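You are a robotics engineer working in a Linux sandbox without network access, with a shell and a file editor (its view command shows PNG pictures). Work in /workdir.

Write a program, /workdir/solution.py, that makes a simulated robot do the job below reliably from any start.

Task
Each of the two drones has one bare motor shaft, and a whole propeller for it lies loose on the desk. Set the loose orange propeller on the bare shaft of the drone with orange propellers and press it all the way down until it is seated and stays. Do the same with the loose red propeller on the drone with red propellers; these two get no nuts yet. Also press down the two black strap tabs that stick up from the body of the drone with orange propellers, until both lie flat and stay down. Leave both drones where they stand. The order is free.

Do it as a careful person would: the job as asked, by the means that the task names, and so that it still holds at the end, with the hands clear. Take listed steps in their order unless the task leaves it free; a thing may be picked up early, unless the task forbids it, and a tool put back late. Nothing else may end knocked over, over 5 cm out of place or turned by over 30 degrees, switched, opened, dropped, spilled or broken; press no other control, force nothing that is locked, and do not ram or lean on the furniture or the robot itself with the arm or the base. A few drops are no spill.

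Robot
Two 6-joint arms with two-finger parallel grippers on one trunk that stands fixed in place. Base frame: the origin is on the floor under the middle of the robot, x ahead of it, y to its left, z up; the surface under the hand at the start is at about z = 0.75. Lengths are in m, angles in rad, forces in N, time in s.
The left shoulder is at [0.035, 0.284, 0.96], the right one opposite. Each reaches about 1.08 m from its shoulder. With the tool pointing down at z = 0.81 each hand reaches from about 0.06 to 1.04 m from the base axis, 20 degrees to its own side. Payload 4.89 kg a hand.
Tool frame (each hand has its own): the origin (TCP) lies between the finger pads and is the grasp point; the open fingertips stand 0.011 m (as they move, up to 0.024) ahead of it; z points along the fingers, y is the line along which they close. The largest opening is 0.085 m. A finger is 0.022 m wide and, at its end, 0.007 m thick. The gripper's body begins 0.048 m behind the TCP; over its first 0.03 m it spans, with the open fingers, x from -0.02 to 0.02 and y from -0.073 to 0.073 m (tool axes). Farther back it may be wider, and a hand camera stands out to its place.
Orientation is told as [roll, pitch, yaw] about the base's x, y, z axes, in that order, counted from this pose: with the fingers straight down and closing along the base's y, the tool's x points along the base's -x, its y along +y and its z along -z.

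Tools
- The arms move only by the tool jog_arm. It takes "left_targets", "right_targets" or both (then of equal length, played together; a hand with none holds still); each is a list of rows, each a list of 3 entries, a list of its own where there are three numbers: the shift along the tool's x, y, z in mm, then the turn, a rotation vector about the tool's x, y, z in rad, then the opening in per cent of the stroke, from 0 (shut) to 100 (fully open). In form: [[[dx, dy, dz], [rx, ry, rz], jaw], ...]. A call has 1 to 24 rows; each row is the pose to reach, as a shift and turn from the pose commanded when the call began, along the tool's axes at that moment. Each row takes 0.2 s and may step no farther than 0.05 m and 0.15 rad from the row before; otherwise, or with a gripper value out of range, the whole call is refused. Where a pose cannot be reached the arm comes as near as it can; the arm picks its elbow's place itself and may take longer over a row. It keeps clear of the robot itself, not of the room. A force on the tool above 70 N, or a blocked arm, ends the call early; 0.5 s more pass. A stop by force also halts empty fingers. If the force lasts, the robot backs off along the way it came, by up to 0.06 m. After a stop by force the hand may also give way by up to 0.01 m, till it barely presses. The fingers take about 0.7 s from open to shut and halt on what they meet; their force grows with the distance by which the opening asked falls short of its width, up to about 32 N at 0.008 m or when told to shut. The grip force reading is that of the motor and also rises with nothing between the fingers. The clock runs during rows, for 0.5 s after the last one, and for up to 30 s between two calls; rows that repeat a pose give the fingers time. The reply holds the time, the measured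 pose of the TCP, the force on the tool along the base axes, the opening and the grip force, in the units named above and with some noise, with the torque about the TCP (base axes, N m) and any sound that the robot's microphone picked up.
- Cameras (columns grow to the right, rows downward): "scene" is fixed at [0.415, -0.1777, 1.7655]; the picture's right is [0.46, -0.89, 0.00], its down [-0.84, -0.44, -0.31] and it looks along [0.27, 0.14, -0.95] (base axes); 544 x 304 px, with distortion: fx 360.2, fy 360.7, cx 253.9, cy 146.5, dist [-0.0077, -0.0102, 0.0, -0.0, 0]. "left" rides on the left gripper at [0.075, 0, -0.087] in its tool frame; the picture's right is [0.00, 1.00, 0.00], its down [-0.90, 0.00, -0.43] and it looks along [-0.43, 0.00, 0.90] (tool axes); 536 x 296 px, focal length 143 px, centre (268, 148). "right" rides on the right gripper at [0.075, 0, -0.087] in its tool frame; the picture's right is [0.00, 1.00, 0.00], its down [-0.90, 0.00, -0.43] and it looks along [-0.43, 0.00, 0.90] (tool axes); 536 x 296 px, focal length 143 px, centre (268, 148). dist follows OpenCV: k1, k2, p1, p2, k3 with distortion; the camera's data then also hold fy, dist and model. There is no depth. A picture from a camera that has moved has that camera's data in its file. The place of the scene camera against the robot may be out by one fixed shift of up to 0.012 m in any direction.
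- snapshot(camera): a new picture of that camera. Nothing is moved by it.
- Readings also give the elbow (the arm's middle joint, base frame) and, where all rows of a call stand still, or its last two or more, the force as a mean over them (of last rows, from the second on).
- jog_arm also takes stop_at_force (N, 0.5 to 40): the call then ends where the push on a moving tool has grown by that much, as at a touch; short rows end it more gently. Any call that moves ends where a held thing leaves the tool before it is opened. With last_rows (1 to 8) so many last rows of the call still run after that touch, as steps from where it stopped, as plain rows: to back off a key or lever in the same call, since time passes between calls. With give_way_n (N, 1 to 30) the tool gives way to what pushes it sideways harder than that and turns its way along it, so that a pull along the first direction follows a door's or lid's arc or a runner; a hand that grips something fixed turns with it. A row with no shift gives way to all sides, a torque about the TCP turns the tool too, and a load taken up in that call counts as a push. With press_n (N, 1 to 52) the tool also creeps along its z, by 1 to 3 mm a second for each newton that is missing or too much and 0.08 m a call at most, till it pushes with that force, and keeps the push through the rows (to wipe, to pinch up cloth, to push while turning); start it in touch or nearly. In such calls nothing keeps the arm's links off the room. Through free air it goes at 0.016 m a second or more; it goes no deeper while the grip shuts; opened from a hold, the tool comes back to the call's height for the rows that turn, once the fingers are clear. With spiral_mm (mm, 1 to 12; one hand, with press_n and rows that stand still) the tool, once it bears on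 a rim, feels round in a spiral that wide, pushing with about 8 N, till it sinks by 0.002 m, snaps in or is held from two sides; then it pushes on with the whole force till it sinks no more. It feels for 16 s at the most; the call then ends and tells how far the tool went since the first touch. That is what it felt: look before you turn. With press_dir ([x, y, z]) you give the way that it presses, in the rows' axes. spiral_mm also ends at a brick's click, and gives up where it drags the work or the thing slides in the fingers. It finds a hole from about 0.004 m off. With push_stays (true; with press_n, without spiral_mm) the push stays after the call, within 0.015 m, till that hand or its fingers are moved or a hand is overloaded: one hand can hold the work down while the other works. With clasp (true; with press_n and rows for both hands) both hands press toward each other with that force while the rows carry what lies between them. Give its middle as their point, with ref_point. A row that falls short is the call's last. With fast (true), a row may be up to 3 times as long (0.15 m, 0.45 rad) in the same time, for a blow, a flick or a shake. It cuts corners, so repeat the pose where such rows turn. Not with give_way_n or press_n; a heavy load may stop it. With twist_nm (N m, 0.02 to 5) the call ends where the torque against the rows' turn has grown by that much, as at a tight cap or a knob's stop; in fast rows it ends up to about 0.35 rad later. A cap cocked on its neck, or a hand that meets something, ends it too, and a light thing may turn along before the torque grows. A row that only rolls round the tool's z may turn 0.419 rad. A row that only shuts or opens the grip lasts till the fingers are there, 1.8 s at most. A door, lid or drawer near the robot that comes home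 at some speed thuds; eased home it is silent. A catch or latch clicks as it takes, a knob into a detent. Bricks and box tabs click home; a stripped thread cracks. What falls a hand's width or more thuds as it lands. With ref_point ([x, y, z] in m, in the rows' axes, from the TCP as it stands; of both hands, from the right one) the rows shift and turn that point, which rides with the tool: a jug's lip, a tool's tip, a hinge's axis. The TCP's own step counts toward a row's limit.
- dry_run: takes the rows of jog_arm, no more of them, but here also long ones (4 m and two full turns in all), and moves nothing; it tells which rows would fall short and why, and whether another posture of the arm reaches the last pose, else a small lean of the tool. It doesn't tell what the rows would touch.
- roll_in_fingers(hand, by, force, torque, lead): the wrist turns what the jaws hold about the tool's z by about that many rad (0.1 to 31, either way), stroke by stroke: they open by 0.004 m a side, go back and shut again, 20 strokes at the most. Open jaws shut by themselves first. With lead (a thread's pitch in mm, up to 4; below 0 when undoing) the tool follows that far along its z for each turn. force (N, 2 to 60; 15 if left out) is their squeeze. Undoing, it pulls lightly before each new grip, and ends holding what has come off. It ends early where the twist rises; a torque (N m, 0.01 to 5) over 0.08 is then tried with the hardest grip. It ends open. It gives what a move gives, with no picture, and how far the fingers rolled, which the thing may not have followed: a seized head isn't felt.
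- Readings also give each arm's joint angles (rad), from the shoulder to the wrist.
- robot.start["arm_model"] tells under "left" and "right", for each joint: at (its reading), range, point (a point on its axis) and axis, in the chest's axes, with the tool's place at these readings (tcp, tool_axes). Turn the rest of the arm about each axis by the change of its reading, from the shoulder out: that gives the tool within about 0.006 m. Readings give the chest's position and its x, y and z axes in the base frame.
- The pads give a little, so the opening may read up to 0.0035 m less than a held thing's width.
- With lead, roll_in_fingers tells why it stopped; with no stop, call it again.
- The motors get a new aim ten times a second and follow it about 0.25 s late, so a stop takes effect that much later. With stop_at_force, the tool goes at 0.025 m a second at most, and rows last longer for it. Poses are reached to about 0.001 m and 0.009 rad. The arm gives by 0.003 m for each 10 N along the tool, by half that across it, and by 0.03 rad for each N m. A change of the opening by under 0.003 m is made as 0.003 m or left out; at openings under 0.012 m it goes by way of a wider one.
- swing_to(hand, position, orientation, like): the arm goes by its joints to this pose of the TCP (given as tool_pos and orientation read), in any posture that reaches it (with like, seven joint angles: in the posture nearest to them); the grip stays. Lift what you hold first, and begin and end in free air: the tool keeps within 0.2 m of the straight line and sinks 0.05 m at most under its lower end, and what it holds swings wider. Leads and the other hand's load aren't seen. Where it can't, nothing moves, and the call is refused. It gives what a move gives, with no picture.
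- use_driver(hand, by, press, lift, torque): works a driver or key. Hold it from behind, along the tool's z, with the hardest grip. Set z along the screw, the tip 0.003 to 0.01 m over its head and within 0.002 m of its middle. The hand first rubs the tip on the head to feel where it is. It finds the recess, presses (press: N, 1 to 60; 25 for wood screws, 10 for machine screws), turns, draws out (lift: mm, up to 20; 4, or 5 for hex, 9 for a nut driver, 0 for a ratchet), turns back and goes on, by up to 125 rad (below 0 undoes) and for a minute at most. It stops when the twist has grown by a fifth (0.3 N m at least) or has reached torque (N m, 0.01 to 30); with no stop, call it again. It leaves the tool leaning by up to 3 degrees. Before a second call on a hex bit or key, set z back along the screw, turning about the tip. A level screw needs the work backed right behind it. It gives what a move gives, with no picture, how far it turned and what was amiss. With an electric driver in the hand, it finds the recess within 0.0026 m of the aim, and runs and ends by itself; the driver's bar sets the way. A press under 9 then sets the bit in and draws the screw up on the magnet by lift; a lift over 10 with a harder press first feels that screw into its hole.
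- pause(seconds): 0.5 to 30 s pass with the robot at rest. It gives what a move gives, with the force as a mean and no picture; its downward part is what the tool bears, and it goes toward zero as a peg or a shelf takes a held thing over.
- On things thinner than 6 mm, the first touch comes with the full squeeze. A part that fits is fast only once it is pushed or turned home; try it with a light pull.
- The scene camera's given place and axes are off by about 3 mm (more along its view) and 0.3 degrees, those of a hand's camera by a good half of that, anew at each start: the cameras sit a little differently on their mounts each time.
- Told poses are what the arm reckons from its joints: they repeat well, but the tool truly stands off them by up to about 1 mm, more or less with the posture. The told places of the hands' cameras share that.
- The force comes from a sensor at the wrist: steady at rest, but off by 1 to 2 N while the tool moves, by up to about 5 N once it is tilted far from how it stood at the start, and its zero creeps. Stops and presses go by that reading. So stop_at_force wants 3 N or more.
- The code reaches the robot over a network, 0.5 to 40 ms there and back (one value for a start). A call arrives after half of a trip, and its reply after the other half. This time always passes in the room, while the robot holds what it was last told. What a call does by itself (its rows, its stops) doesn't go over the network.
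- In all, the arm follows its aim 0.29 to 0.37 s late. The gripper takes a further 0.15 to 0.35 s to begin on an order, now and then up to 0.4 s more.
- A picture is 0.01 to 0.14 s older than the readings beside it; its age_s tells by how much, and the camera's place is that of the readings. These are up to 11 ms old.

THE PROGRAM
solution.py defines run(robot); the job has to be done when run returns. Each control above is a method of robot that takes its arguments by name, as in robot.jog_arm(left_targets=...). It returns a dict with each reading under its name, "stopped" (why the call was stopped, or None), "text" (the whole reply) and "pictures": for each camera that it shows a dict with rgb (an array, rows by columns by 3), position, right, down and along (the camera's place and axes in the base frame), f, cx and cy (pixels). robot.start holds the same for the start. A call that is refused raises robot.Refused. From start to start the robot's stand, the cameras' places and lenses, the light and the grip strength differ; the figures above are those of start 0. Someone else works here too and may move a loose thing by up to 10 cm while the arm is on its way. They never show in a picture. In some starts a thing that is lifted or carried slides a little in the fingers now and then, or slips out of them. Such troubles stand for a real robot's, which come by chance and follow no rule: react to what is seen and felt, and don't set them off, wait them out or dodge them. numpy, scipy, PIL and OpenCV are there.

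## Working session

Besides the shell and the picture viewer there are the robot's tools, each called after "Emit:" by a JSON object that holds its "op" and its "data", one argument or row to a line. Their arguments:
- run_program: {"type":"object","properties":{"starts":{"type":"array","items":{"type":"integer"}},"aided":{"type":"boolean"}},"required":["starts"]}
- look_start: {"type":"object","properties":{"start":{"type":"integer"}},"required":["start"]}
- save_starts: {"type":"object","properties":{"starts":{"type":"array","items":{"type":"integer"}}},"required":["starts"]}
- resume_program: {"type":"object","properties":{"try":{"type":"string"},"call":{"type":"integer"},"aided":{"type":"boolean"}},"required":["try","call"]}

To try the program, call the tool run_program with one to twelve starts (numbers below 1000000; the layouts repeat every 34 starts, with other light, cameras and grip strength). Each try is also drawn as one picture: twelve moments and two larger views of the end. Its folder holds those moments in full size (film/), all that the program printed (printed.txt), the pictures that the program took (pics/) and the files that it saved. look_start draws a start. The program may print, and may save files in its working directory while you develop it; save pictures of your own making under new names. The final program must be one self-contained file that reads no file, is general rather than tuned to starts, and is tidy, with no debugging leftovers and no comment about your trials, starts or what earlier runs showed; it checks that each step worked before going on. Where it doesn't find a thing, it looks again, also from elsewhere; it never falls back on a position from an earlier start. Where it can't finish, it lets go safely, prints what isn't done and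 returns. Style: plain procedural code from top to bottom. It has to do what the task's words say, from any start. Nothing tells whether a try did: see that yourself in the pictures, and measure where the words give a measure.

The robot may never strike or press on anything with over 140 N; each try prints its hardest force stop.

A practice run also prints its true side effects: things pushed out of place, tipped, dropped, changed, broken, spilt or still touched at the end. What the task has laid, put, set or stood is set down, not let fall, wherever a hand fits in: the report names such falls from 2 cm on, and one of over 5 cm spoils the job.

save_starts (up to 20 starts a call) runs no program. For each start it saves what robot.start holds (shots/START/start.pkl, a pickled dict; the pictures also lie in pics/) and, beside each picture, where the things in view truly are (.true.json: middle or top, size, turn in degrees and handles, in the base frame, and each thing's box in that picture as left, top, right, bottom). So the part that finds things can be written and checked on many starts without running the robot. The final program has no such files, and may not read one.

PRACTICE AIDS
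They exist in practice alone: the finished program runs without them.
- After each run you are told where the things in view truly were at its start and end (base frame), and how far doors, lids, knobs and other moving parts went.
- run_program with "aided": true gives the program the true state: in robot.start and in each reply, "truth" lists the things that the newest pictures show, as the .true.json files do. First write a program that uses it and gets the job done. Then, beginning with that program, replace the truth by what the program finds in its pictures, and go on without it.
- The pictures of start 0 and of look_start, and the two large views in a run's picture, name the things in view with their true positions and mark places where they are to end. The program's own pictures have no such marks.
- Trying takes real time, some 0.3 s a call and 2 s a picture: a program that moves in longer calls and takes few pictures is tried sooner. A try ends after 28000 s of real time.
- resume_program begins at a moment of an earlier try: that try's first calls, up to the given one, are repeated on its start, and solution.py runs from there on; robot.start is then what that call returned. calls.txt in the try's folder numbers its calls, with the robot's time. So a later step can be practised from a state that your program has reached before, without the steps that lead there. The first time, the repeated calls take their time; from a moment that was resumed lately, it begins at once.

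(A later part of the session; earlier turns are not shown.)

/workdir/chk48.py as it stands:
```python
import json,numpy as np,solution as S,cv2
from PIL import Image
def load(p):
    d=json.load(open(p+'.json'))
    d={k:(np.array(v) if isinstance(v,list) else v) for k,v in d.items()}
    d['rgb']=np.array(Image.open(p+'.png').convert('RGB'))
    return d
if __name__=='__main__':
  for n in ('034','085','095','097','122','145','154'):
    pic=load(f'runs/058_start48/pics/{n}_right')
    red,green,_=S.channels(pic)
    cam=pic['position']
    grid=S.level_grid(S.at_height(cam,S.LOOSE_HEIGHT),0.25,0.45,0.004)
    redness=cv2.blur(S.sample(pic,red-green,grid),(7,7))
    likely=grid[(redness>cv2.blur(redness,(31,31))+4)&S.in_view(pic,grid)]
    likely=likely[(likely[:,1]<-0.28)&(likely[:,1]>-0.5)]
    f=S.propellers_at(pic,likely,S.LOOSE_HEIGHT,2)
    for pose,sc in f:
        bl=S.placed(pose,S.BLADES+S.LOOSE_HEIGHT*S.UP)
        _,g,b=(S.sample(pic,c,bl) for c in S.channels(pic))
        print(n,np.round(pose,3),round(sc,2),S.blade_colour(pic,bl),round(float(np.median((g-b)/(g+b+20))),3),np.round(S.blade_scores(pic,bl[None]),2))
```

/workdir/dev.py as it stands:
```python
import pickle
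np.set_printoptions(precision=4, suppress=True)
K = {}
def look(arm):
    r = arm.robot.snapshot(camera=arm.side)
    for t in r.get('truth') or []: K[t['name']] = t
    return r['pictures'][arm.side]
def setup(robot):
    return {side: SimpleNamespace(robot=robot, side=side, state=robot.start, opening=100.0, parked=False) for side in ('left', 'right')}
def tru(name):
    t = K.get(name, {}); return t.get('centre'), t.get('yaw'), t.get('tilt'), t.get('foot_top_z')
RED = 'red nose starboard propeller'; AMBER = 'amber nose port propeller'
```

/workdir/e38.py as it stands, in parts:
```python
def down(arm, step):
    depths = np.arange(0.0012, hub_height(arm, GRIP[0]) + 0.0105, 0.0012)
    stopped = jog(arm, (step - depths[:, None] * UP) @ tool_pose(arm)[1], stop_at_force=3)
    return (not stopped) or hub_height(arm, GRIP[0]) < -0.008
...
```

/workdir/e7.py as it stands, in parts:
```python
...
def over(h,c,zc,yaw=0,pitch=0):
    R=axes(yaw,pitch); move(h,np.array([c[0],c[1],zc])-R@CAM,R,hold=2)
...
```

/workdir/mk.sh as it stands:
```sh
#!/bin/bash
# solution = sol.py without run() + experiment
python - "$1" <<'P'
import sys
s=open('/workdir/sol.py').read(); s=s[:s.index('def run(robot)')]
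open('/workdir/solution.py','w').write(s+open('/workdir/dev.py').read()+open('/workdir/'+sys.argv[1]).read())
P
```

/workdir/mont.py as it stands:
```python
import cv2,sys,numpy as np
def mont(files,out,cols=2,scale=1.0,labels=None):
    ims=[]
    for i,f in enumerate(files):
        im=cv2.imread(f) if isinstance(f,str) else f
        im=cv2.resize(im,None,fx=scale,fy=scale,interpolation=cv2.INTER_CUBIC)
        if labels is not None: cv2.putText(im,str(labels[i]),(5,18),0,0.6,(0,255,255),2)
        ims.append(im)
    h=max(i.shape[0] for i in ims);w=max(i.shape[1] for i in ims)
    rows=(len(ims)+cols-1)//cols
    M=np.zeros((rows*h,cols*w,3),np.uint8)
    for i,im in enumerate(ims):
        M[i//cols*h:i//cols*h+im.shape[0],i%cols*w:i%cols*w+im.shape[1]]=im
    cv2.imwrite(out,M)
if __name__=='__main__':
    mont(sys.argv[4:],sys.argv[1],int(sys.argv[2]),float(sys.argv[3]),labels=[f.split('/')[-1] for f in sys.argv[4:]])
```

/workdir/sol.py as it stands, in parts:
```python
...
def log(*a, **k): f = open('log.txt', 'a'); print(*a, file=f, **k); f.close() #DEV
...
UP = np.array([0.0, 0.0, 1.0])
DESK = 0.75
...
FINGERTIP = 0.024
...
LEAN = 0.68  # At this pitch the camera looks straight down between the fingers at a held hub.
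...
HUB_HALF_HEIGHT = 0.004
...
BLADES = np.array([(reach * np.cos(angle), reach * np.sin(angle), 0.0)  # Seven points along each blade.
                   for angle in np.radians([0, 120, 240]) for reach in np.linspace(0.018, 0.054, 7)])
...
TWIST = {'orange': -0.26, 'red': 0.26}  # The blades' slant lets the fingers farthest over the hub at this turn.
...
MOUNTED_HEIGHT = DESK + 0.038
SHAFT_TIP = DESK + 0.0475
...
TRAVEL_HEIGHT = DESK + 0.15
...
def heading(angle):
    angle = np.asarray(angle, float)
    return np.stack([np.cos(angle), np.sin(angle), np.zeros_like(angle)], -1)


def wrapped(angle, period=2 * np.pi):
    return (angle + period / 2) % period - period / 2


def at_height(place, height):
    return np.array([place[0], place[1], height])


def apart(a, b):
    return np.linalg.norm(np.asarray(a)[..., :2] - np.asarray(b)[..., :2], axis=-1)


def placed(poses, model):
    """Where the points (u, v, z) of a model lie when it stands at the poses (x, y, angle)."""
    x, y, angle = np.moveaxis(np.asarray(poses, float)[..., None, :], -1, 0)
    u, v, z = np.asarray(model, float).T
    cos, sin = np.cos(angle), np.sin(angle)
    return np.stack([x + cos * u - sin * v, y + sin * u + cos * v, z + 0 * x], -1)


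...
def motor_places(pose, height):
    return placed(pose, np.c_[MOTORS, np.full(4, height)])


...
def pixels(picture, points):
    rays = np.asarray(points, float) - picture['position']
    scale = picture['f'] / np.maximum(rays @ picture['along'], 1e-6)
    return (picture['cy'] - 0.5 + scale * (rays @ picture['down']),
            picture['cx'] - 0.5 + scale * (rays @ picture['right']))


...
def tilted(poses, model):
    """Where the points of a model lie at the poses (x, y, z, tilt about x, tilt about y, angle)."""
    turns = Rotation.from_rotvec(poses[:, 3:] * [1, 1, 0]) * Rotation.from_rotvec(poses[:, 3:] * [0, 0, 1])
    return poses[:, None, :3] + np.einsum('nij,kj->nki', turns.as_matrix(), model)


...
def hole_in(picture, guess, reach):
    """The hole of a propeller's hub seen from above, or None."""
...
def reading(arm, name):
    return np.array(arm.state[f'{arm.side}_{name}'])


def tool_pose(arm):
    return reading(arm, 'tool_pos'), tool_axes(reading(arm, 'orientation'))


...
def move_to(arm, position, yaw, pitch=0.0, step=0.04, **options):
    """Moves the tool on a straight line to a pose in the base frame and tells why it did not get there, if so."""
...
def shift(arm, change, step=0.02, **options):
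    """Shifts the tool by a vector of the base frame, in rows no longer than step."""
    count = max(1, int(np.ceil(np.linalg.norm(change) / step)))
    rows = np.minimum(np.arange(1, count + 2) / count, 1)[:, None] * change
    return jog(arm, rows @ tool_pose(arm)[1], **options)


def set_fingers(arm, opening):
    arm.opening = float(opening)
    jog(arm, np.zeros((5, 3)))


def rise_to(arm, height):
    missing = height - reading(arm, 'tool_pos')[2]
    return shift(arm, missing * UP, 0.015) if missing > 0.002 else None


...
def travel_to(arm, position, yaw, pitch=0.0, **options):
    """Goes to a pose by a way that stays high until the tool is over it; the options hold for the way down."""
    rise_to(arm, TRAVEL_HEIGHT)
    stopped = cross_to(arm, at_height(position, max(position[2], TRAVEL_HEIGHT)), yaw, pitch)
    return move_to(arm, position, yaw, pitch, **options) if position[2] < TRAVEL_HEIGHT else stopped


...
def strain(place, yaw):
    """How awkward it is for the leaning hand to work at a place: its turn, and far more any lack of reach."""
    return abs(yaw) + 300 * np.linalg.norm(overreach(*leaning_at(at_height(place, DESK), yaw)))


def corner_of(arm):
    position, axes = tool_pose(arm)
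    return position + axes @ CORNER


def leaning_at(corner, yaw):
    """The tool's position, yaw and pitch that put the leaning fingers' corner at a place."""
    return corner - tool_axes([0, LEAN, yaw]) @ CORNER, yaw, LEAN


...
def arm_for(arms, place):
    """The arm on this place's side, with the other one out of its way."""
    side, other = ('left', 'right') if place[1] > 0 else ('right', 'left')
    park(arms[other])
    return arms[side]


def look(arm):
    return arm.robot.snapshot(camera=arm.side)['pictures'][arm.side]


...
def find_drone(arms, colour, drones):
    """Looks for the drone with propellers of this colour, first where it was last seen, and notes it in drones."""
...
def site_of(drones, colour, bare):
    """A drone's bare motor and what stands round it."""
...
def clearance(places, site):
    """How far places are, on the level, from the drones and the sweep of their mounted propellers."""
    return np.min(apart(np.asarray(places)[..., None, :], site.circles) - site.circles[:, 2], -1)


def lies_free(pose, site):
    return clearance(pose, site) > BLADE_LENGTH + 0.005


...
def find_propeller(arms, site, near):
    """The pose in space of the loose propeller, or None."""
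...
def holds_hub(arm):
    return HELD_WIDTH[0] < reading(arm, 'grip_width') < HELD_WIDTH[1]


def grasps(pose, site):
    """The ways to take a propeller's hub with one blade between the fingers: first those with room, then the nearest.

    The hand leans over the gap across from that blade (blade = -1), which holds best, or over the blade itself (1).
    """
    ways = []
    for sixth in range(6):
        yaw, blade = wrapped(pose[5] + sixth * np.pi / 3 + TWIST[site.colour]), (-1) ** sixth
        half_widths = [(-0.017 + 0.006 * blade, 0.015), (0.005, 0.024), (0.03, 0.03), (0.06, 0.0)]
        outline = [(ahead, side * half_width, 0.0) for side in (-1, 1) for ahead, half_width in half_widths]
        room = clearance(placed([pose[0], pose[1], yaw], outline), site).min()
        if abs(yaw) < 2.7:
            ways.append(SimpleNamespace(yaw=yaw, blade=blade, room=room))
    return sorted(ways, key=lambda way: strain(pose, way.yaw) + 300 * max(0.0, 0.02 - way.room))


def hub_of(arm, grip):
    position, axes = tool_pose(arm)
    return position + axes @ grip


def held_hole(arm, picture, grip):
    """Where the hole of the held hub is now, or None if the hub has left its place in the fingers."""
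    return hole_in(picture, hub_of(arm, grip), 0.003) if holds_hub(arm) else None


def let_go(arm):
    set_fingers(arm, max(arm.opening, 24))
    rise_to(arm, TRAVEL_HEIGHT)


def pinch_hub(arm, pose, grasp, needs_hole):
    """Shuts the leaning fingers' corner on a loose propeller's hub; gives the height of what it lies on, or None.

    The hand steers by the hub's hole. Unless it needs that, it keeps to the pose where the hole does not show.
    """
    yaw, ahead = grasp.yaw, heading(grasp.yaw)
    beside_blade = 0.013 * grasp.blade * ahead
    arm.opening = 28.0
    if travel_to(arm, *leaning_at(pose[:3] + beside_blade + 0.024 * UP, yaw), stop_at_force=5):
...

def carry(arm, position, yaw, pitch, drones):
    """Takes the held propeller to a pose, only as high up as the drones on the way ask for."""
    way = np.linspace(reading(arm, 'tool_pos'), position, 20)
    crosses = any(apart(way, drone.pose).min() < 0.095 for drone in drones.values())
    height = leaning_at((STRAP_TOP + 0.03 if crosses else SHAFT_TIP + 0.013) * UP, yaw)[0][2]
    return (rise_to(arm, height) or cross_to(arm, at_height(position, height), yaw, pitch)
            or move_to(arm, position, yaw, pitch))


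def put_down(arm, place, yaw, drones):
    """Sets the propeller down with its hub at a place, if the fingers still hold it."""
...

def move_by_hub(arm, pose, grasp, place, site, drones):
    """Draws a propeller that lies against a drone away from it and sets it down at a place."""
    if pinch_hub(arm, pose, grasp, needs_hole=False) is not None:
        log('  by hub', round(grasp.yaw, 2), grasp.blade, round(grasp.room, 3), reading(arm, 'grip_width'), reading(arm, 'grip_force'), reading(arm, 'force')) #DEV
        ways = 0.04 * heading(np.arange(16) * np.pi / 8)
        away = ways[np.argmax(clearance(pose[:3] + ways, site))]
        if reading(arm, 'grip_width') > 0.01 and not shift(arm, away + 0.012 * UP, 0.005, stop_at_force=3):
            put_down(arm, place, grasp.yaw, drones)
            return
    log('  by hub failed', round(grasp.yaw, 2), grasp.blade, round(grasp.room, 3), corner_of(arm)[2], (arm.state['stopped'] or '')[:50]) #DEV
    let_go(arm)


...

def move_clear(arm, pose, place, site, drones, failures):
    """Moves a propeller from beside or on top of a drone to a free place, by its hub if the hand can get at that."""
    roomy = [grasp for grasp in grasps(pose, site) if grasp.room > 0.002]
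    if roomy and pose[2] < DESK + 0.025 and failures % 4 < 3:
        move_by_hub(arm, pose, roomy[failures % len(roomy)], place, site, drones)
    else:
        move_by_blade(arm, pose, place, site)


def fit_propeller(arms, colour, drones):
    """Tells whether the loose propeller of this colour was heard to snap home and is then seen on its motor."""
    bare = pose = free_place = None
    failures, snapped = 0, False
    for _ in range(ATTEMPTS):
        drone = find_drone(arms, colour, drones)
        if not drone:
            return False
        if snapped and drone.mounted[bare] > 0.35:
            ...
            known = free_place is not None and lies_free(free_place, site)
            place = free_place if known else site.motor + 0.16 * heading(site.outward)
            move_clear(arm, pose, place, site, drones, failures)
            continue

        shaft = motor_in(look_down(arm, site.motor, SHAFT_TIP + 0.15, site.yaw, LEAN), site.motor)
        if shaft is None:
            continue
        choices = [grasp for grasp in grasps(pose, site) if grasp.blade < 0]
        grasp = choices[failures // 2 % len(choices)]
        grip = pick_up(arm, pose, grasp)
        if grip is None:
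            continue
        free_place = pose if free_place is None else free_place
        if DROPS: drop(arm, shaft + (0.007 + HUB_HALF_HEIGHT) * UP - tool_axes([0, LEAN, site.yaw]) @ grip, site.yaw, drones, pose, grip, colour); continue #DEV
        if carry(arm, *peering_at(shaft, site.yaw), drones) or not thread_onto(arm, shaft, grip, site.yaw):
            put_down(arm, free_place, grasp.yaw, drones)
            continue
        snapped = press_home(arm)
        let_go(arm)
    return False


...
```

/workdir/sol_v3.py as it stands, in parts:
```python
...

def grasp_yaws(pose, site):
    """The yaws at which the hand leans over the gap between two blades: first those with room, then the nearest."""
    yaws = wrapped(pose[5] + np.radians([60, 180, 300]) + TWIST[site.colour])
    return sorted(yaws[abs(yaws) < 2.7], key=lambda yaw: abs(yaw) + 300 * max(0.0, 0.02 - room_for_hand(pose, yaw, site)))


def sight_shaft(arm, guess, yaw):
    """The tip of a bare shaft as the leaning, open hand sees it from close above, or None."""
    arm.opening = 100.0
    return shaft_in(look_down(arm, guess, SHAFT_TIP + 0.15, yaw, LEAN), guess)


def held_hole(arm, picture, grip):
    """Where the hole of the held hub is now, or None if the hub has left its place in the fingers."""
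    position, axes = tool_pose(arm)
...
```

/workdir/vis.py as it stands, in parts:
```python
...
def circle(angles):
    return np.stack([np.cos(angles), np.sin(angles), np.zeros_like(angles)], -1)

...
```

```bash
cd /workdir && grep -v -E "^  (tab|drone|shaft)" runs/066_start2/log.txt
```

```text
orange 0.02 down z 0.7769 [-0.1 -1.3  0.7] ([0.75, -0.396, 0.757], -90.0, 0, [0.753, 0.761])
    close 15 z 0.7774 w 0.0133 f 0.0 [ 0.5 -1.   1.4] ([0.749, -0.395, 0.758], -89.0, 2, [0.752, 0.764])
    close 10 z 0.7796 w 0.0101 f 19.8 [-2.8  0.8  7.6] ([0.749, -0.394, 0.763], -88.0, 9, [0.751, 0.774])
    lifted z 0.7894 w 0.0058 f 4.0 ([0.76, -0.391, 0.779], -81.0, 30, [0.751, 0.807])
orange 0.026 down z 0.7768 [-0.7 -1.3  0.5] ([0.762, -0.394, 0.757], -76.0, 0, [0.753, 0.761])
    close 15 z 0.7774 w 0.0130 f 0.3 [-0.5 -0.9  1.6] ([0.763, -0.395, 0.758], -74.0, 4, [0.748, 0.767])
    close 10 z 0.7795 w 0.0104 f 18.2 [-0.7 -1.2  5.7] ([0.763, -0.396, 0.759], -74.0, 10, [0.743, 0.776])
  STOP stopped in row 5 (right hand): the held thing left the tool; the commanded pose is now the measured one [ 0.7219 -0.3691  0.7883] 0.0169
    lifted z 0.7883 w 0.0169 f 1.6 ([0.762, -0.384, 0.757], -59.0, 0, [0.753, 0.761])
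orange 0.032 down z 0.7770 [ 0.  -1.4  0.4] ([0.763, -0.384, 0.757], -59.0, 0, [0.753, 0.761])
    close 15 z 0.7775 w 0.0133 f 0.8 [-0.4 -1.1  1.4] ([0.763, -0.385, 0.757], -59.0, 3, [0.75, 0.765])
    close 10 z 0.7803 w 0.0104 f 22.0 [-1.6 -0.4  6.7] ([0.763, -0.386, 0.76], -58.0, 12, [0.741, 0.78])
  STOP stopped in row 5 (right hand): the held thing left the tool; the commanded pose is now the measured one [ 0.7109 -0.3713  0.7889] 0.0133
    lifted z 0.7889 w 0.0133 f 2.1 ([0.761, -0.377, 0.757], -46.0, 0, [0.753, 0.761])
orange 0.038 down z 0.7766 [ 0.6 -0.6  1.3] ([0.762, -0.377, 0.757], -46.0, 0, [0.753, 0.761])
    close 15 z 0.7776 w 0.0130 f 0.8 [ 0.6 -1.3  1.5] ([0.762, -0.377, 0.758], -44.0, 4, [0.748, 0.767])
    close 10 z 0.7794 w 0.0101 f 17.4 [-3.1  1.7  6.6] ([0.763, -0.379, 0.759], -46.0, 8, [0.745, 0.773])
    lifted z 0.7891 w 0.0043 f 2.6 ([0.756, -0.378, 0.77], -33.0, 39, [0.721, 0.819])
orange 0.046 down z 0.7770 [-0.4  0.4  0.5] ([0.757, -0.372, 0.757], -34.0, 0, [0.753, 0.761])
    close 15 z 0.7775 w 0.0130 f 0.0 [-0.2 -0.6  0.4] ([0.757, -0.372, 0.757], -34.0, 0, [0.753, 0.761])
    close 10 z 0.7795 w 0.0094 f 14.9 [-2.2 -0.4  5.4] ([0.757, -0.374, 0.761], -35.0, 13, [0.741, 0.781])
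  STOP stopped in row 5 (right hand): the held thing left the tool; the commanded pose is now the measured one [ 0.6901 -0.3865  0.7892] 0.0047
    lifted z 0.7892 w 0.0047 f 0.0 ([0.749, -0.365, 0.757], -20.0, 0, [0.753, 0.761])
red 0.02 down z 0.7738 [-0.1  0.3  0.6] ([0.763, 0.371, 0.754], -90.0, 0, [0.75, 0.758])
    close 15 z 0.7743 w 0.0130 f 0.1 [0.1 0.1 1.3] ([0.763, 0.37, 0.754], -88.0, 0, [0.75, 0.758])
    close 10 z 0.7749 w 0.0094 f 5.3 [0.  0.9 2.7] ([0.762, 0.371, 0.758], -91.0, 14, [0.74, 0.777])
  STOP stopped in row 5 (left hand): the held thing left the tool; the commanded pose is now the measured one [0.7406 0.386  0.7857] 0.0076
    lifted z 0.7857 w 0.0076 f 0.1 ([0.758, 0.372, 0.754], -95.0, 0, [0.75, 0.758])
red 0.026 down z 0.7739 [-0.1  0.2  0.9] ([0.759, 0.372, 0.754], -95.0, 0, [0.75, 0.758])
    close 15 z 0.7744 w 0.0130 f 0.1 [0.4 1.  1. ] ([0.759, 0.372, 0.754], -94.0, 0, [0.75, 0.758])
  STOP stopped in row 5 (left hand): the held thing left the tool; the commanded pose is now the measured one [0.7427 0.3879 0.7744] 0.0137
    close 10 z 0.7744 w 0.0137 f 2.1 [0.5 1.2 0.6] ([0.759, 0.373, 0.759], -95.0, 15, [0.739, 0.779])
    lifted z 0.7863 w 0.0086 f 0.1 ([0.756, 0.373, 0.754], -98.0, 0, [0.75, 0.758])
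red 0.032 down z 0.7737 [-0.1  0.8  0.4] ([0.758, 0.373, 0.754], -98.0, 0, [0.75, 0.758])
    close 15 z 0.7742 w 0.0122 f 0.4 [1.2 0.1 0.9] ([0.758, 0.373, 0.754], -97.0, 1, [0.749, 0.758])
    close 10 z 0.7757 w 0.0083 f 21.5 [-0.8  1.3  5.3] ([0.758, 0.375, 0.761], -97.0, 18, [0.737, 0.785])
    lifted z 0.7875 w 0.0022 f 10.4 ([0.746, 0.381, 0.784], -124.0, 61, [0.726, 0.843])
red 0.038 down z 0.7740 [0.  0.5 0.7] ([0.741, 0.364, 0.754], -114.0, 0, [0.75, 0.758])
    close 15 z 0.7745 w 0.0122 f 0.2 [0.  0.1 1.3] ([0.741, 0.364, 0.754], -114.0, 1, [0.749, 0.759])
    close 10 z 0.7759 w 0.0079 f 16.3 [ 1.4 -1.   5.1] ([0.743, 0.362, 0.76], -114.0, 19, [0.734, 0.787])
    lifted z 0.7864 w 0.0014 f 5.9 ([0.752, 0.369, 0.782], -136.0, 62, [0.721, 0.844])
red 0.046 down z 0.7740 [-0.1  0.1  0.4] ([0.745, 0.388, 0.754], -137.0, 0, [0.75, 0.758])
    close 15 z 0.7745 w 0.0122 f 0.1 [-0.2  0.3  1. ] ([0.745, 0.388, 0.754], -135.0, 0, [0.75, 0.758])
    close 10 z 0.7759 w 0.0079 f 14.9 [ 0.1 -0.2  5. ] ([0.746, 0.384, 0.761], -134.0, 20, [0.734, 0.789])
    lifted z 0.7860 w 0.0014 f 5.1 ([0.757, 0.389, 0.783], -159.0, 65, [0.721, 0.846])
```

```bash
cd /workdir && cat > e204.py <<'P'
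NAME = {'orange': AMBER, 'red': RED}
def run(robot):
    arms = setup(robot); drones = {}
    find_drone(arms, 'orange', drones); find_drone(arms, 'red', drones)
    for colour in ('orange', 'red'):
        site = site_of(drones, colour, np.argmin(drones[colour].mounted))
        near = site.motor + 0.16 * heading(site.outward)
        for k, (r, force) in enumerate(((0.035, 2), (0.035, 4), (0.0, 2), (0.0, 4), (0.05, 3), (0.035, 0))):
            pose = find_propeller(arms, site, near)
            if pose is None: log('lost'); break
            near = pose[:3]
            arm = arm_for(arms, pose)
            a = min(wrapped(pose[5] + np.arange(3) * 2 * np.pi / 3), key=lambda a: abs(wrapped(a, np.pi)))
            yaw = wrapped(a, np.pi); p = at_height(pose[:3] + r * heading(a), DESK)
            arm.opening = 0.0
            travel_to(arm, p + (0.025 + FINGERTIP) * UP, yaw)
            move_to(arm, p + (FINGERTIP - 0.01) * UP, yaw, step=0.003, stop_at_force=3)
            look(arm); log(colour, r, force, 'down z %.4f' % reading(arm, 'tool_pos')[2], reading(arm, 'force'), tru(NAME[colour]))
            d = 0.03 * heading(a) * (1 if k % 2 == 0 else -1)
            if force: shift(arm, d, 0.005, press_n=force)
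            else:
                shift(arm, -0.001 * UP); shift(arm, d, 0.005)
            look(arm); log('    dragged', np.round(d, 3), 'z %.4f' % (reading(arm, 'tool_pos')[2]), reading(arm, 'force'), tru(NAME[colour]), (arm.state['stopped'] or '')[:60])
            rise_to(arm, TRAVEL_HEIGHT)
P
./mk.sh e204.py
```

```text
(no output)
```

Emit:
{"op": "run_program", "data": {
  "starts": [2],
  "aided": true
}}

```text
start 2: the program ran to its end; ended at 169 s after 122 calls; force stops 0; side effects: none; picture: runs/067_start2/film.png
truly, at the start (base frame, m): amber drone nose port motor middle [0.745, -0.205, 0.776], turned to -0.0 degrees (shut 0.0, open 360.0); red drone nose starboard motor middle [0.765, 0.209, 0.776], turned to 0.0 degrees (shut 0.0, open 360.0); amber drone nose strap tab middle [0.839, -0.075, 0.808], turned to 70.0 degrees (shut 0.0, open 70.0); amber drone tail strap tab middle [0.864, -0.201, 0.817], turned to 70.0 degrees (shut 0.0, open 70.0); amber nose port propeller middle [0.75, -0.396, 0.757], turned -90.0 degrees; red drone nose strap tab middle [0.827, 0.147, 0.796], turned to -0.0 degrees (shut 0.0, open 70.0); red drone nose battery strap middle [0.822, 0.122, 0.79], slid to -0.0 (shut -0.003, open 0.003); red nose port propeller middle [0.74, 0.019, 0.786], turned -89.0 degrees; amber drone nose battery strap middle [0.831, -0.13, 0.797], slid to -0.0 (shut -0.003, open 0.003); red drone nose port motor middle [0.736, 0.031, 0.775], turned to 0.3 degrees (shut 0.0, open 360.0); red-propeller drone middle [0.817, 0.109, 0.777], turned -99.0 degrees; amber-propeller drone middle [0.825, -0.126, 0.777], turned -99.0 degrees; red drone tail battery strap middle [0.861, 0.09, 0.792], slid to -0.0 (shut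 -0.003, open 0.003); amber tail port propeller middle [0.868, -0.221, 0.788], turned -90.0 degrees; red drone tail strap tab middle [0.857, 0.065, 0.797], turned to -0.0 degrees (shut 0.0, open 70.0); red nose starboard propeller middle [0.763, 0.371, 0.754], turned -90.0 degrees
truly, at the end (base frame, m): amber drone nose port motor middle [0.745, -0.205, 0.776], turned to -0.0 degrees (shut 0.0, open 360.0); red drone nose starboard motor middle [0.765, 0.209, 0.776], turned to 0.0 degrees (shut 0.0, open 360.0); amber drone nose strap tab middle [0.839, -0.075, 0.808], turned to 70.0 degrees (shut 0.0, open 70.0); amber drone tail strap tab middle [0.864, -0.201, 0.817], turned to 70.0 degrees (shut 0.0, open 70.0); red nose starboard propeller middle [0.817, 0.365, 0.754], turned -76.0 degrees; tied strap bundle middle [0.881, 0.246, 0.77], turned -88.0 degrees; yellow battery plug middle [0.949, 0.424, 0.754], turned -180.0 degrees; yellow battery black lead middle [0.943, 0.498, 0.758]; red tail starboard propeller middle [0.894, 0.199, 0.786], turned -90.0 degrees; red drone tail starboard motor middle [0.897, 0.187, 0.776], turned to -0.3 degrees (shut 0.0, open 360.0); red drone nose strap tab middle [0.827, 0.147, 0.796], turned to -0.0 degrees (shut 0.0, open 70.0); neck strap middle [0.98, 0.26, 0.763], its own corners [[0.989, 0.388, 0.751], [0.92, 0.301, 0.753], [0.92, 0.301, 0.774], [0.992, 0.389, 0.772]], 36% lying open; red drone nose battery strap middle [0.822, 0.122, 0.79], slid to -0.0 (shut -0.003, open 0.003); blue battery plug middle [1.039, 0.424, 0.754], turned -180.0 degrees; red-propeller drone middle [0.817, 0.109, 0.777], turned -99.0 degrees; yellow battery middle [0.945, 0.6, 0.768], turned -90.0 degrees
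truly, parts that move: amber drone nose port motor turns from 0 (shut) to 360 (open) degrees: -0 at the start, -0 to -0 on the way, -0 at the end; red drone nose starboard motor turns from 0 (shut) to 360 (open) degrees: 0 at the start, 0 to 0 on the way, 0 at the end; amber drone nose strap tab turns from 0 (shut) to 70 (open) degrees: 70 at the start, 70 to 70 on the way, 70 at the end; amber drone tail strap tab turns from 0 (shut) to 70 (open) degrees: 70 at the start, 70 to 70 on the way, 70 at the end; red drone nose strap tab turns from 0 (shut) to 70 (open) degrees: -0 at the start, -0 to -0 on the way, -0 at the end; red drone nose battery strap slides from -3 (shut) to 3 (open) mm: -0 at the start, -0 to -0 on the way, -0 at the end; amber drone nose battery strap slides from -3 (shut) to 3 (open) mm: -0 at the start, -0 to -0 on the way, -0 at the end; red drone nose port motor turns from 0 (shut) to 360 (open) degrees: 0.3 at the start, 0.3 to 0.3 on the way, 0.3 at the end
```

```bash
cd /workdir && grep -v -E "^  (tab|drone|shaft)" runs/067_start2/log.txt
```

```text
orange 0.035 2 down z 0.7836 [-0.3 -0.9  1.4] ([0.75, -0.396, 0.757], -90.0, 2, [0.751, 0.764])
    dragged [0.026 0.015 0.   ] z 0.7801 [-0.4 -0.8 -0.4] ([0.75, -0.396, 0.757], -90.0, 2, [0.751, 0.764]) 
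orange 0.035 4 down z 0.7835 [-0.2 -0.4  1.1] ([0.75, -0.396, 0.757], -90.0, 2, [0.751, 0.764])
    dragged [-0.026 -0.015 -0.   ] z 0.7838 [2.5 1.  4.7] ([0.74, -0.405, 0.757], -85.0, 2, [0.751, 0.763]) 
orange 0.0 2 down z 0.7845 [-0.4 -0.7  1.4] ([0.739, -0.405, 0.757], -84.0, 0, [0.753, 0.761])
    dragged [-0.027  0.013  0.   ] z 0.7835 [ 0.6 -0.5  2. ] ([0.739, -0.404, 0.758], -83.0, 2, [0.751, 0.765]) 
orange 0.0 4 down z 0.7845 [ 0.5 -0.1  0.8] ([0.739, -0.404, 0.757], -83.0, 0, [0.753, 0.761])
    dragged [ 0.027 -0.012 -0.   ] z 0.7811 [ 0.4 -0.6 -0.1] ([0.739, -0.404, 0.757], -83.0, 0, [0.753, 0.761]) 
orange 0.05 3 down z 0.7812 [-0.3 -0.7  1.8] ([0.739, -0.404, 0.758], -83.0, 3, [0.751, 0.765])
    dragged [-0.027  0.012  0.   ] z 0.7753 [ 0.5 -1.4  0.2] ([0.739, -0.404, 0.757], -83.0, 0, [0.753, 0.761]) 
orange 0.035 0 down z 0.7826 [-0.1 -0.4  1.1] ([0.739, -0.404, 0.758], -83.0, 2, [0.751, 0.765])
    dragged [ 0.027 -0.012 -0.   ] z 0.7827 [-1.8  0.5  3.5] ([0.749, -0.406, 0.757], -84.0, 0, [0.753, 0.761]) 
red 0.035 2 down z 0.7793 [0.1 0.4 0.7] ([0.763, 0.37, 0.753], -90.0, 8, [0.739, 0.768])
    dragged [-0.029  0.007  0.   ] z 0.7755 [0.2 0.4 0.8] ([0.762, 0.37, 0.754], -89.0, 15, [0.73, 0.778]) 
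red 0.035 4 down z 0.7787 [0.2 0.2 0.7] ([0.762, 0.37, 0.753], -90.0, 8, [0.739, 0.768])
    dragged [ 0.029 -0.007 -0.   ] z 0.7787 [-3.3 -0.2  5.1] ([0.788, 0.366, 0.753], -83.0, 8, [0.74, 0.767]) 
red 0.0 2 down z 0.7813 [-0.2  0.4  0.6] ([0.788, 0.366, 0.754], -83.0, 0, [0.75, 0.758])
    dragged [-0.03   0.003  0.   ] z 0.7812 [1.  0.7 2.9] ([0.772, 0.368, 0.754], -83.0, 1, [0.749, 0.759]) 
red 0.0 4 down z 0.7812 [-0.4  0.3  0.5] ([0.772, 0.368, 0.754], -83.0, 0, [0.75, 0.758])
    dragged [ 0.03  -0.003 -0.   ] z 0.7811 [-2.   0.8  5.3] ([0.794, 0.366, 0.754], -84.0, 0, [0.75, 0.758]) 
red 0.05 3 down z 0.7773 [0.  0.1 1. ] ([0.793, 0.365, 0.754], -83.0, 11, [0.736, 0.771])
    dragged [-0.03   0.003  0.   ] z 0.7739 [ 1.9 -0.2  1.9] ([0.794, 0.366, 0.754], -83.0, 0, [0.75, 0.758]) 
red 0.035 0 down z 0.7789 [0.2 0.  0.8] ([0.793, 0.365, 0.753], -83.0, 8, [0.739, 0.768])
    dragged [ 0.03  -0.003 -0.   ] z 0.7791 [-3.9  0.9  4.3] ([0.816, 0.365, 0.753], -76.0, 8, [0.739, 0.767]) 
```

```bash
cd /workdir && cat > cz.py <<'P'
import sys,glob,cv2,numpy as np,json
from mont import mont
import sol as S
from chk48 import load
d=sys.argv[1]; pt=np.array(eval(sys.argv[2])); ims=[];L=[]
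for n in sys.argv[3:]:
    f=glob.glob(f'runs/{d}/pics/{int(n):03d}_*.png')[0]
    pic=load(f[:-4]); r,c=S.pixels(pic,pt); h=int(0.085*pic['f']/((pt-pic['position'])@pic['along']))
    im=cv2.getRectSubPix(cv2.imread(f),(2*h,2*h),(float(c),float(r)))
    ims.append(cv2.resize(im,(440,440),interpolation=cv2.INTER_CUBIC));L.append(n)
mont(ims,'t.png',4,1,L)
P
python cz.py 065_start52 "[0.745,-0.165,0.775]" 320 322 324 316 209 212 214 216
```

```text
(no output)
```

View /workdir/t.png

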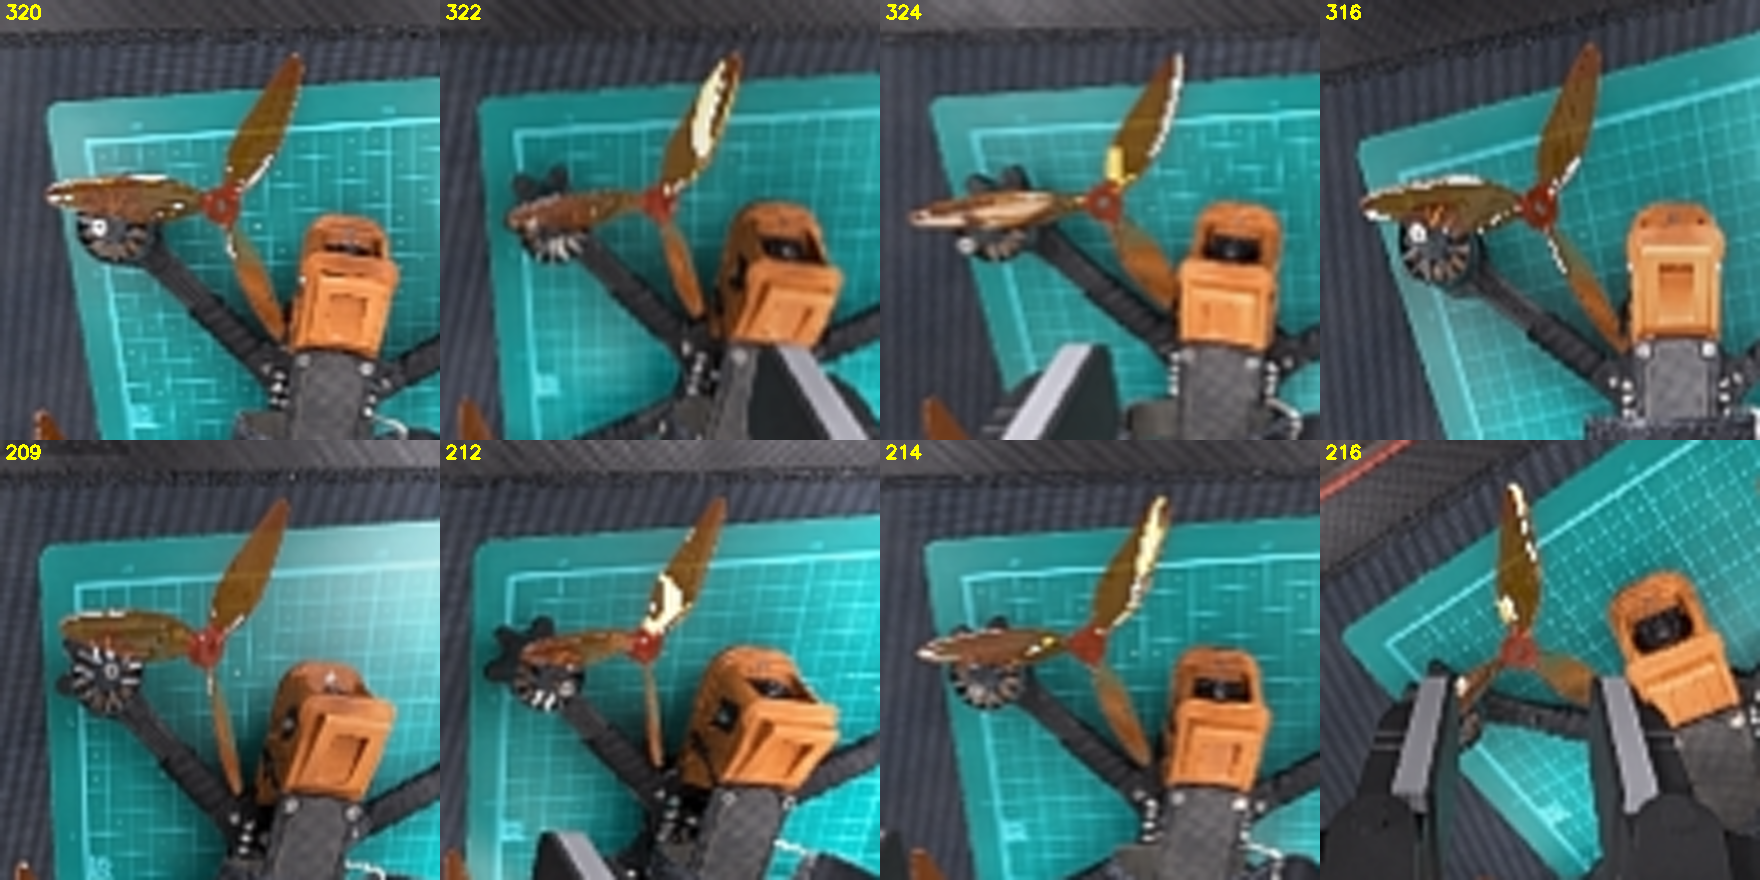

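```bash
cd /workdir && cp sol.py sol_v8pre.py && python - <<'P'
s=open('sol.py').read()
a=s.index('def grasps(pose, site):'); b=s.index('def hub_of(arm, grip):')
s=s[:a]+'''def grasp_yaws(pose, site):
    """The turns of the hand that put a blade between the fingers, across from where it leans; the easiest first."""
    outline = [(ahead, side * half_width, 0.0) for side in (-1, 1)
               for ahead, half_width in ((-0.023, 0.015), (0.005, 0.024), (0.03, 0.03), (0.06, 0.0))]

    def trouble(yaw):
        room = clearance(placed([pose[0], pose[1], yaw], outline), site).min()
        return strain(pose, yaw) + 300 * max(0.0, 0.02 - room)

    yaws = wrapped(pose[5] + np.radians([0, 120, 240]) + np.pi + TWIST[site.colour])
    return sorted(yaws[np.abs(yaws) < 2.7], key=trouble)


'''+s[b:]
open('sol.py','w').write(s)
P
python - <<'P'
# check that the yaws match the old blade<0 choices
import numpy as np, sol as N, sol_v8pre as O
from types import SimpleNamespace as S
site=S(colour='red',circles=np.array([[0.8,0.1,0.04]]))
for a in (0.1,0.9,1.7):
    pose=np.array([0.76,0.37,0.756,0,0,a])
    print([round(g.yaw,3) for g in O.grasps(pose,site) if g.blade<0],np.round(N.grasp_yaws(pose,site),3))
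P
```

```text
[np.float64(-0.687), np.float64(1.407)] [-0.687  1.407]
[np.float64(0.113), np.float64(-1.982), np.float64(2.207)] [ 0.113 -1.982  2.207]
[np.float64(0.913), np.float64(-1.182)] [ 0.913 -1.182]
```

```bash
cd /workdir && python - <<'P'
s=open('sol.py').read()
a=s.index('def pinch_hub(arm, pose, grasp, needs_hole):'); b=s.index('def carry(arm, position')
s=s[:a]+'''def pinch_hub(arm, pose, yaw):
    """Shuts the leaning fingers' corner on a flat propeller's hub; gives the height of what it lies on, or None."""
    ahead = heading(yaw)
    arm.opening = 28.0
    if travel_to(arm, *leaning_at(pose[:3] - 0.013 * ahead + 0.024 * UP, yaw), stop_at_force=5):
        return None
    hub = hole_in(look(arm), pose[:3], 0.008)
    if hub is None:
        return None
    touched = move_to(arm, *leaning_at(at_height(hub - 0.013 * ahead, DESK - 0.008), yaw), step=0.003, stop_at_force=4)
    floor = corner_of(arm)[2]
    hub = hole_in(look(arm), at_height(hub, floor + HUB_HALF_HEIGHT), 0.004)
    log('  floor', floor) #DEV
    if not touched or floor > DESK + 0.009 or hub is None:
        return None
    arm.opening = 20.0
    move_to(arm, *leaning_at(at_height(hub + 0.001 * ahead, floor + 0.002), yaw), step=0.002)
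    set_fingers(arm, 13)
    if reading(arm, 'grip_force') < 10:
        set_fingers(arm, 9)
    return floor


def pick_up(arm, pose, yaw):
    """Lifts a propeller that lies flat by its hub; gives where its hole is in the tool's frame, or None."""
    floor = pinch_hub(arm, pose, yaw)
    if floor is not None and holds_hub(arm):
        position, axes = tool_pose(arm)
        expected = at_height(corner_of(arm) + 0.003 * heading(yaw), floor + HUB_HALF_HEIGHT)
        shift(arm, 0.012 * UP, 0.006)
        hole = held_hole(arm, look(arm), axes.T @ (expected - position))
        if hole is not None:
            lifted, axes = tool_pose(arm)
            log('  held', np.round(1000 * (hole - corner_of(arm)) @ np.array([heading(yaw), UP]).T, 1), reading(arm, 'grip_width'), reading(arm, 'grip_force')) #DEV
            return axes.T @ (hole - lifted)
        move_to(arm, position, yaw, LEAN, step=0.005, stop_at_force=4)
    log('  no hold', floor, reading(arm, 'grip_width'), reading(arm, 'grip_force')) #DEV
    let_go(arm)
    return None


'''+s[b:]
a=s.index('def move_by_hub('); b=s.index('def fit_propeller(')
s=s[:a]+'''def blade_holds(pose, site):
    """The ways to put the upright fingers to both sides of one of a propeller's blades, the roomiest first."""
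    holds = []
    for point in tilted(pose[None], BLADES).reshape(3, -1, 3)[:, 3]:
        angle = np.arctan2(point[1] - pose[1], point[0] - pose[0])
        outline = placed([*point[:2], angle], [(u, v, 0.0) for u in (-0.011, 0.011) for v in (-0.021, 0.021)])
        holds.append(SimpleNamespace(point=point, angle=angle, outline=outline, room=clearance(outline, site).min()))
    return sorted(holds, key=lambda hold: -min(hold.room, 0.02) - 0.01 * np.cos(hold.angle - site.outward))


def way_out(points, angles, place, site):
    """The level direction among these that takes the points clear of the drones soonest, and best toward a place."""
    ways = heading(angles)
    paths = points + np.linspace(0.005, 0.08, 16)[:, None, None, None] * ways[:, None]
    crowding = (np.maximum(0.015 - clearance(paths, site), 0) ** 2).sum((0, 2))
    return ways[np.argmin(crowding + 0.02 * apart(paths[-1].mean(1), place))]


def drag_clear(arm, pose, hold, place, site):
    """Draws a propeller along the desk with its blade loose between the fingers, so never straight along that."""
    points = np.r_[tilted(pose[None], BLADES)[0], hold.outline]
    way = way_out(points, hold.angle + np.radians(np.arange(30, 331, 10)), place, site)
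    length = next((reach for reach in np.arange(0.03, 0.1, 0.005) if lies_free(pose[:3] + reach * way, site)), 0.1)
    log('  drag', round(np.degrees(np.arctan2(way[1], way[0]))), round(np.degrees(hold.angle)), round(length, 3)) #DEV
    shift(arm, 0.0015 * UP)
    shift(arm, (length + 0.015) * way, 0.005, stop_at_force=3)


def lift_clear(arm, pose, hold, place, site):
    """Lifts a propeller by the blade in the fingers, first drawing it out if it lies low, and sets it down."""
    way = way_out(tilted(pose[None], BLADES)[0], np.radians(np.arange(0, 360, 10)), place, site)
    draw = 0.02 * way + 0.012 * UP if pose[2] < MOUNTED_HEIGHT - 0.003 else 0.012 * UP
    # A blade that is not held by its edges rolls in the fingers, and then another one hangs down.
    rise = SHAFT_TIP + 0.01 - DESK + (0.0 if reading(arm, 'grip_width') > 0.012 else 0.055)
    start, yaw = reading(arm, 'tool_pos'), wrapped(hold.angle, np.pi)
    above = start + (place[:3] - pose[:3]) * [1, 1, 0] + rise * UP
    log('  lift', np.round(draw, 3), round(np.degrees(hold.angle))) #DEV
    for position in (start + draw, at_height(start + draw, above[2]), above, at_height(above, DESK + FINGERTIP)):
        if move_to(arm, position, yaw, step=0.005, stop_at_force=3):
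            break


def move_clear(arm, pose, place, site, failures):
    """Takes a propeller that lies on or near a drone away from it by one of its blades."""
    holds = blade_holds(pose, site)
    holds = holds[:1] + [hold for hold in holds[1:] if hold.room > 0]
    hold = holds[failures // 2 % len(holds)]
    yaw = wrapped(hold.angle, np.pi)
    arm.opening = 32.0
    if not travel_to(arm, hold.point + (0.025 + FINGERTIP) * UP, yaw, stop_at_force=4):
        low = pose[2] < DESK + 0.03
        depth = at_height(hold.point, DESK - 0.005 if low else hold.point[2] - 0.016)
        move_to(arm, depth + FINGERTIP * UP, yaw, step=0.003, stop_at_force=3)
        set_fingers(arm, 15)
        log('  blade', np.round(hold.point, 3), round(hold.room, 3), 'taken', reading(arm, 'tool_pos')[2], reading(arm, 'grip_width'), reading(arm, 'force'), reading(arm, 'grip_force')) #DEV
        # The fingers get no hold on a blade that lies flat; squeezing it would only turn the propeller over.
        if reading(arm, 'grip_force') < 5 and reading(arm, 'tool_pos')[2] - FINGERTIP < DESK + 0.009:
            drag_clear(arm, pose, hold, place, site)
        else:
            set_fingers(arm, 8)
            if reading(arm, 'grip_force') < 10:
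                set_fingers(arm, 0)
            lift_clear(arm, pose, hold, place, site)
        set_fingers(arm, 32)
    rise_to(arm, TRAVEL_HEIGHT)


'''+s[b:]
s=s.replace("move_clear(arm, pose, place, site, drones, failures)","move_clear(arm, pose, place, site, failures)")
s=s.replace('''        choices = [grasp for grasp in grasps(pose, site) if grasp.blade < 0]
        grasp = choices[failures // 2 % len(choices)]
        grip = pick_up(arm, pose, grasp)
''','''        yaws = grasp_yaws(pose, site)
        yaw = yaws[failures // 2 % len(yaws)]
        grip = pick_up(arm, pose, yaw)
''').replace("put_down(arm, free_place, grasp.yaw, drones)","put_down(arm, free_place, yaw, drones)")
open('sol.py','w').write(s)
P
grep -n "grasp\b\|grasp\." sol.py; cat > plan.py <<'P'
import re,sys,glob,numpy as np,cv2
import sol as S
from types import SimpleNamespace as NS
def cases(f):
    drones={}; out=[]; last=None
    for l in open(f):
        m=re.match(r'  drone \[(.*?)\] \[(.*?)\]',l)
        if m:
            p=np.array(m[1].split(),float); c='red' if p[1]>0 else 'orange'
            drones[c]=NS(pose=p,mounted=np.array(m[2].split(),float))
        m=re.match(r'  propeller (\w+) \[(.*?)\]',l)
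        if m:
            pose=np.array(m[2].split(),float); c=m[1]
            site=S.site_of(drones,c,0 if c=='orange' else 1) if False else S.site_of(drones,c,int(np.argmin([S.apart(q,[0.6,0.5 if c=='red' else -0.5]) for q in S.motor_places(drones[c].pose,0)])))
            if not S.lies_free(pose,site) and (last is None or S.apart(pose,last)>0.004): out.append((pose,site))
            last=pose
    return out
cs=[c for f in sum([sorted(glob.glob(f'runs/{a}*/log.txt')) for a in sys.argv[2:]],[]) for c in cases(f) if c[1].colour==sys.argv[1]][:40]
W=220;M=np.full((5*W,8*W,3),255,np.uint8)
for i,(pose,site) in enumerate(cs):
    im=np.full((W,W,3),255,np.uint8)
    def px(p): return int(W/2-(p[1]-site.motor[1])*800),int(W/2-(p[0]-site.motor[0]+0.02)*800)
    for c in site.circles: cv2.circle(im,px(c),int(c[2]*800),(180,180,180),1)
    cv2.circle(im,px(site.motor),11,(0,0,0),2)
    b=S.tilted(pose[None],S.BLADES).reshape(3,-1,3)
    for k in range(3): cv2.line(im,px(pose),px(pose[:3]+(b[k,-1]-pose[:3])*1.2),(0,0,255),3)
    h=S.blade_holds(pose,site)[0]; place=site.motor+0.16*S.heading(site.outward)
    for q in h.outline: cv2.circle(im,px(q),2,(255,0,0),-1)
    w=S.way_out(np.r_[b.reshape(-1,3),h.outline],h.angle+np.radians(np.arange(30,331,10)),place,site)
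    L=next((r for r in np.arange(0.03,0.1,0.005) if S.lies_free(pose[:3]+r*w,site)),0.1)+0.015
    cv2.arrowedLine(im,px(pose),px(pose[:3]+L*w),(0,160,0),2)
    w=S.way_out(b.reshape(-1,3),np.radians(np.arange(0,360,10)),place,site)
    cv2.arrowedLine(im,px(pose),px(pose[:3]+0.04*w),(255,0,255),1)
    cv2.putText(im,'z%.0f r%.0f'%(1000*(pose[2]-0.75),1000*h.room),(3,14),0,0.45,(0,0,0),1)
    cv2.rectangle(im,(0,0),(W-1,W-1),(0,0,0))
    M[i//8*W:i//8*W+W,i%8*W:i%8*W+W]=im
cv2.imwrite('t.png',M[:((len(cs)+7)//8)*W]); print(len(cs))
P
python plan.py red 064 065
```

```text
40
```

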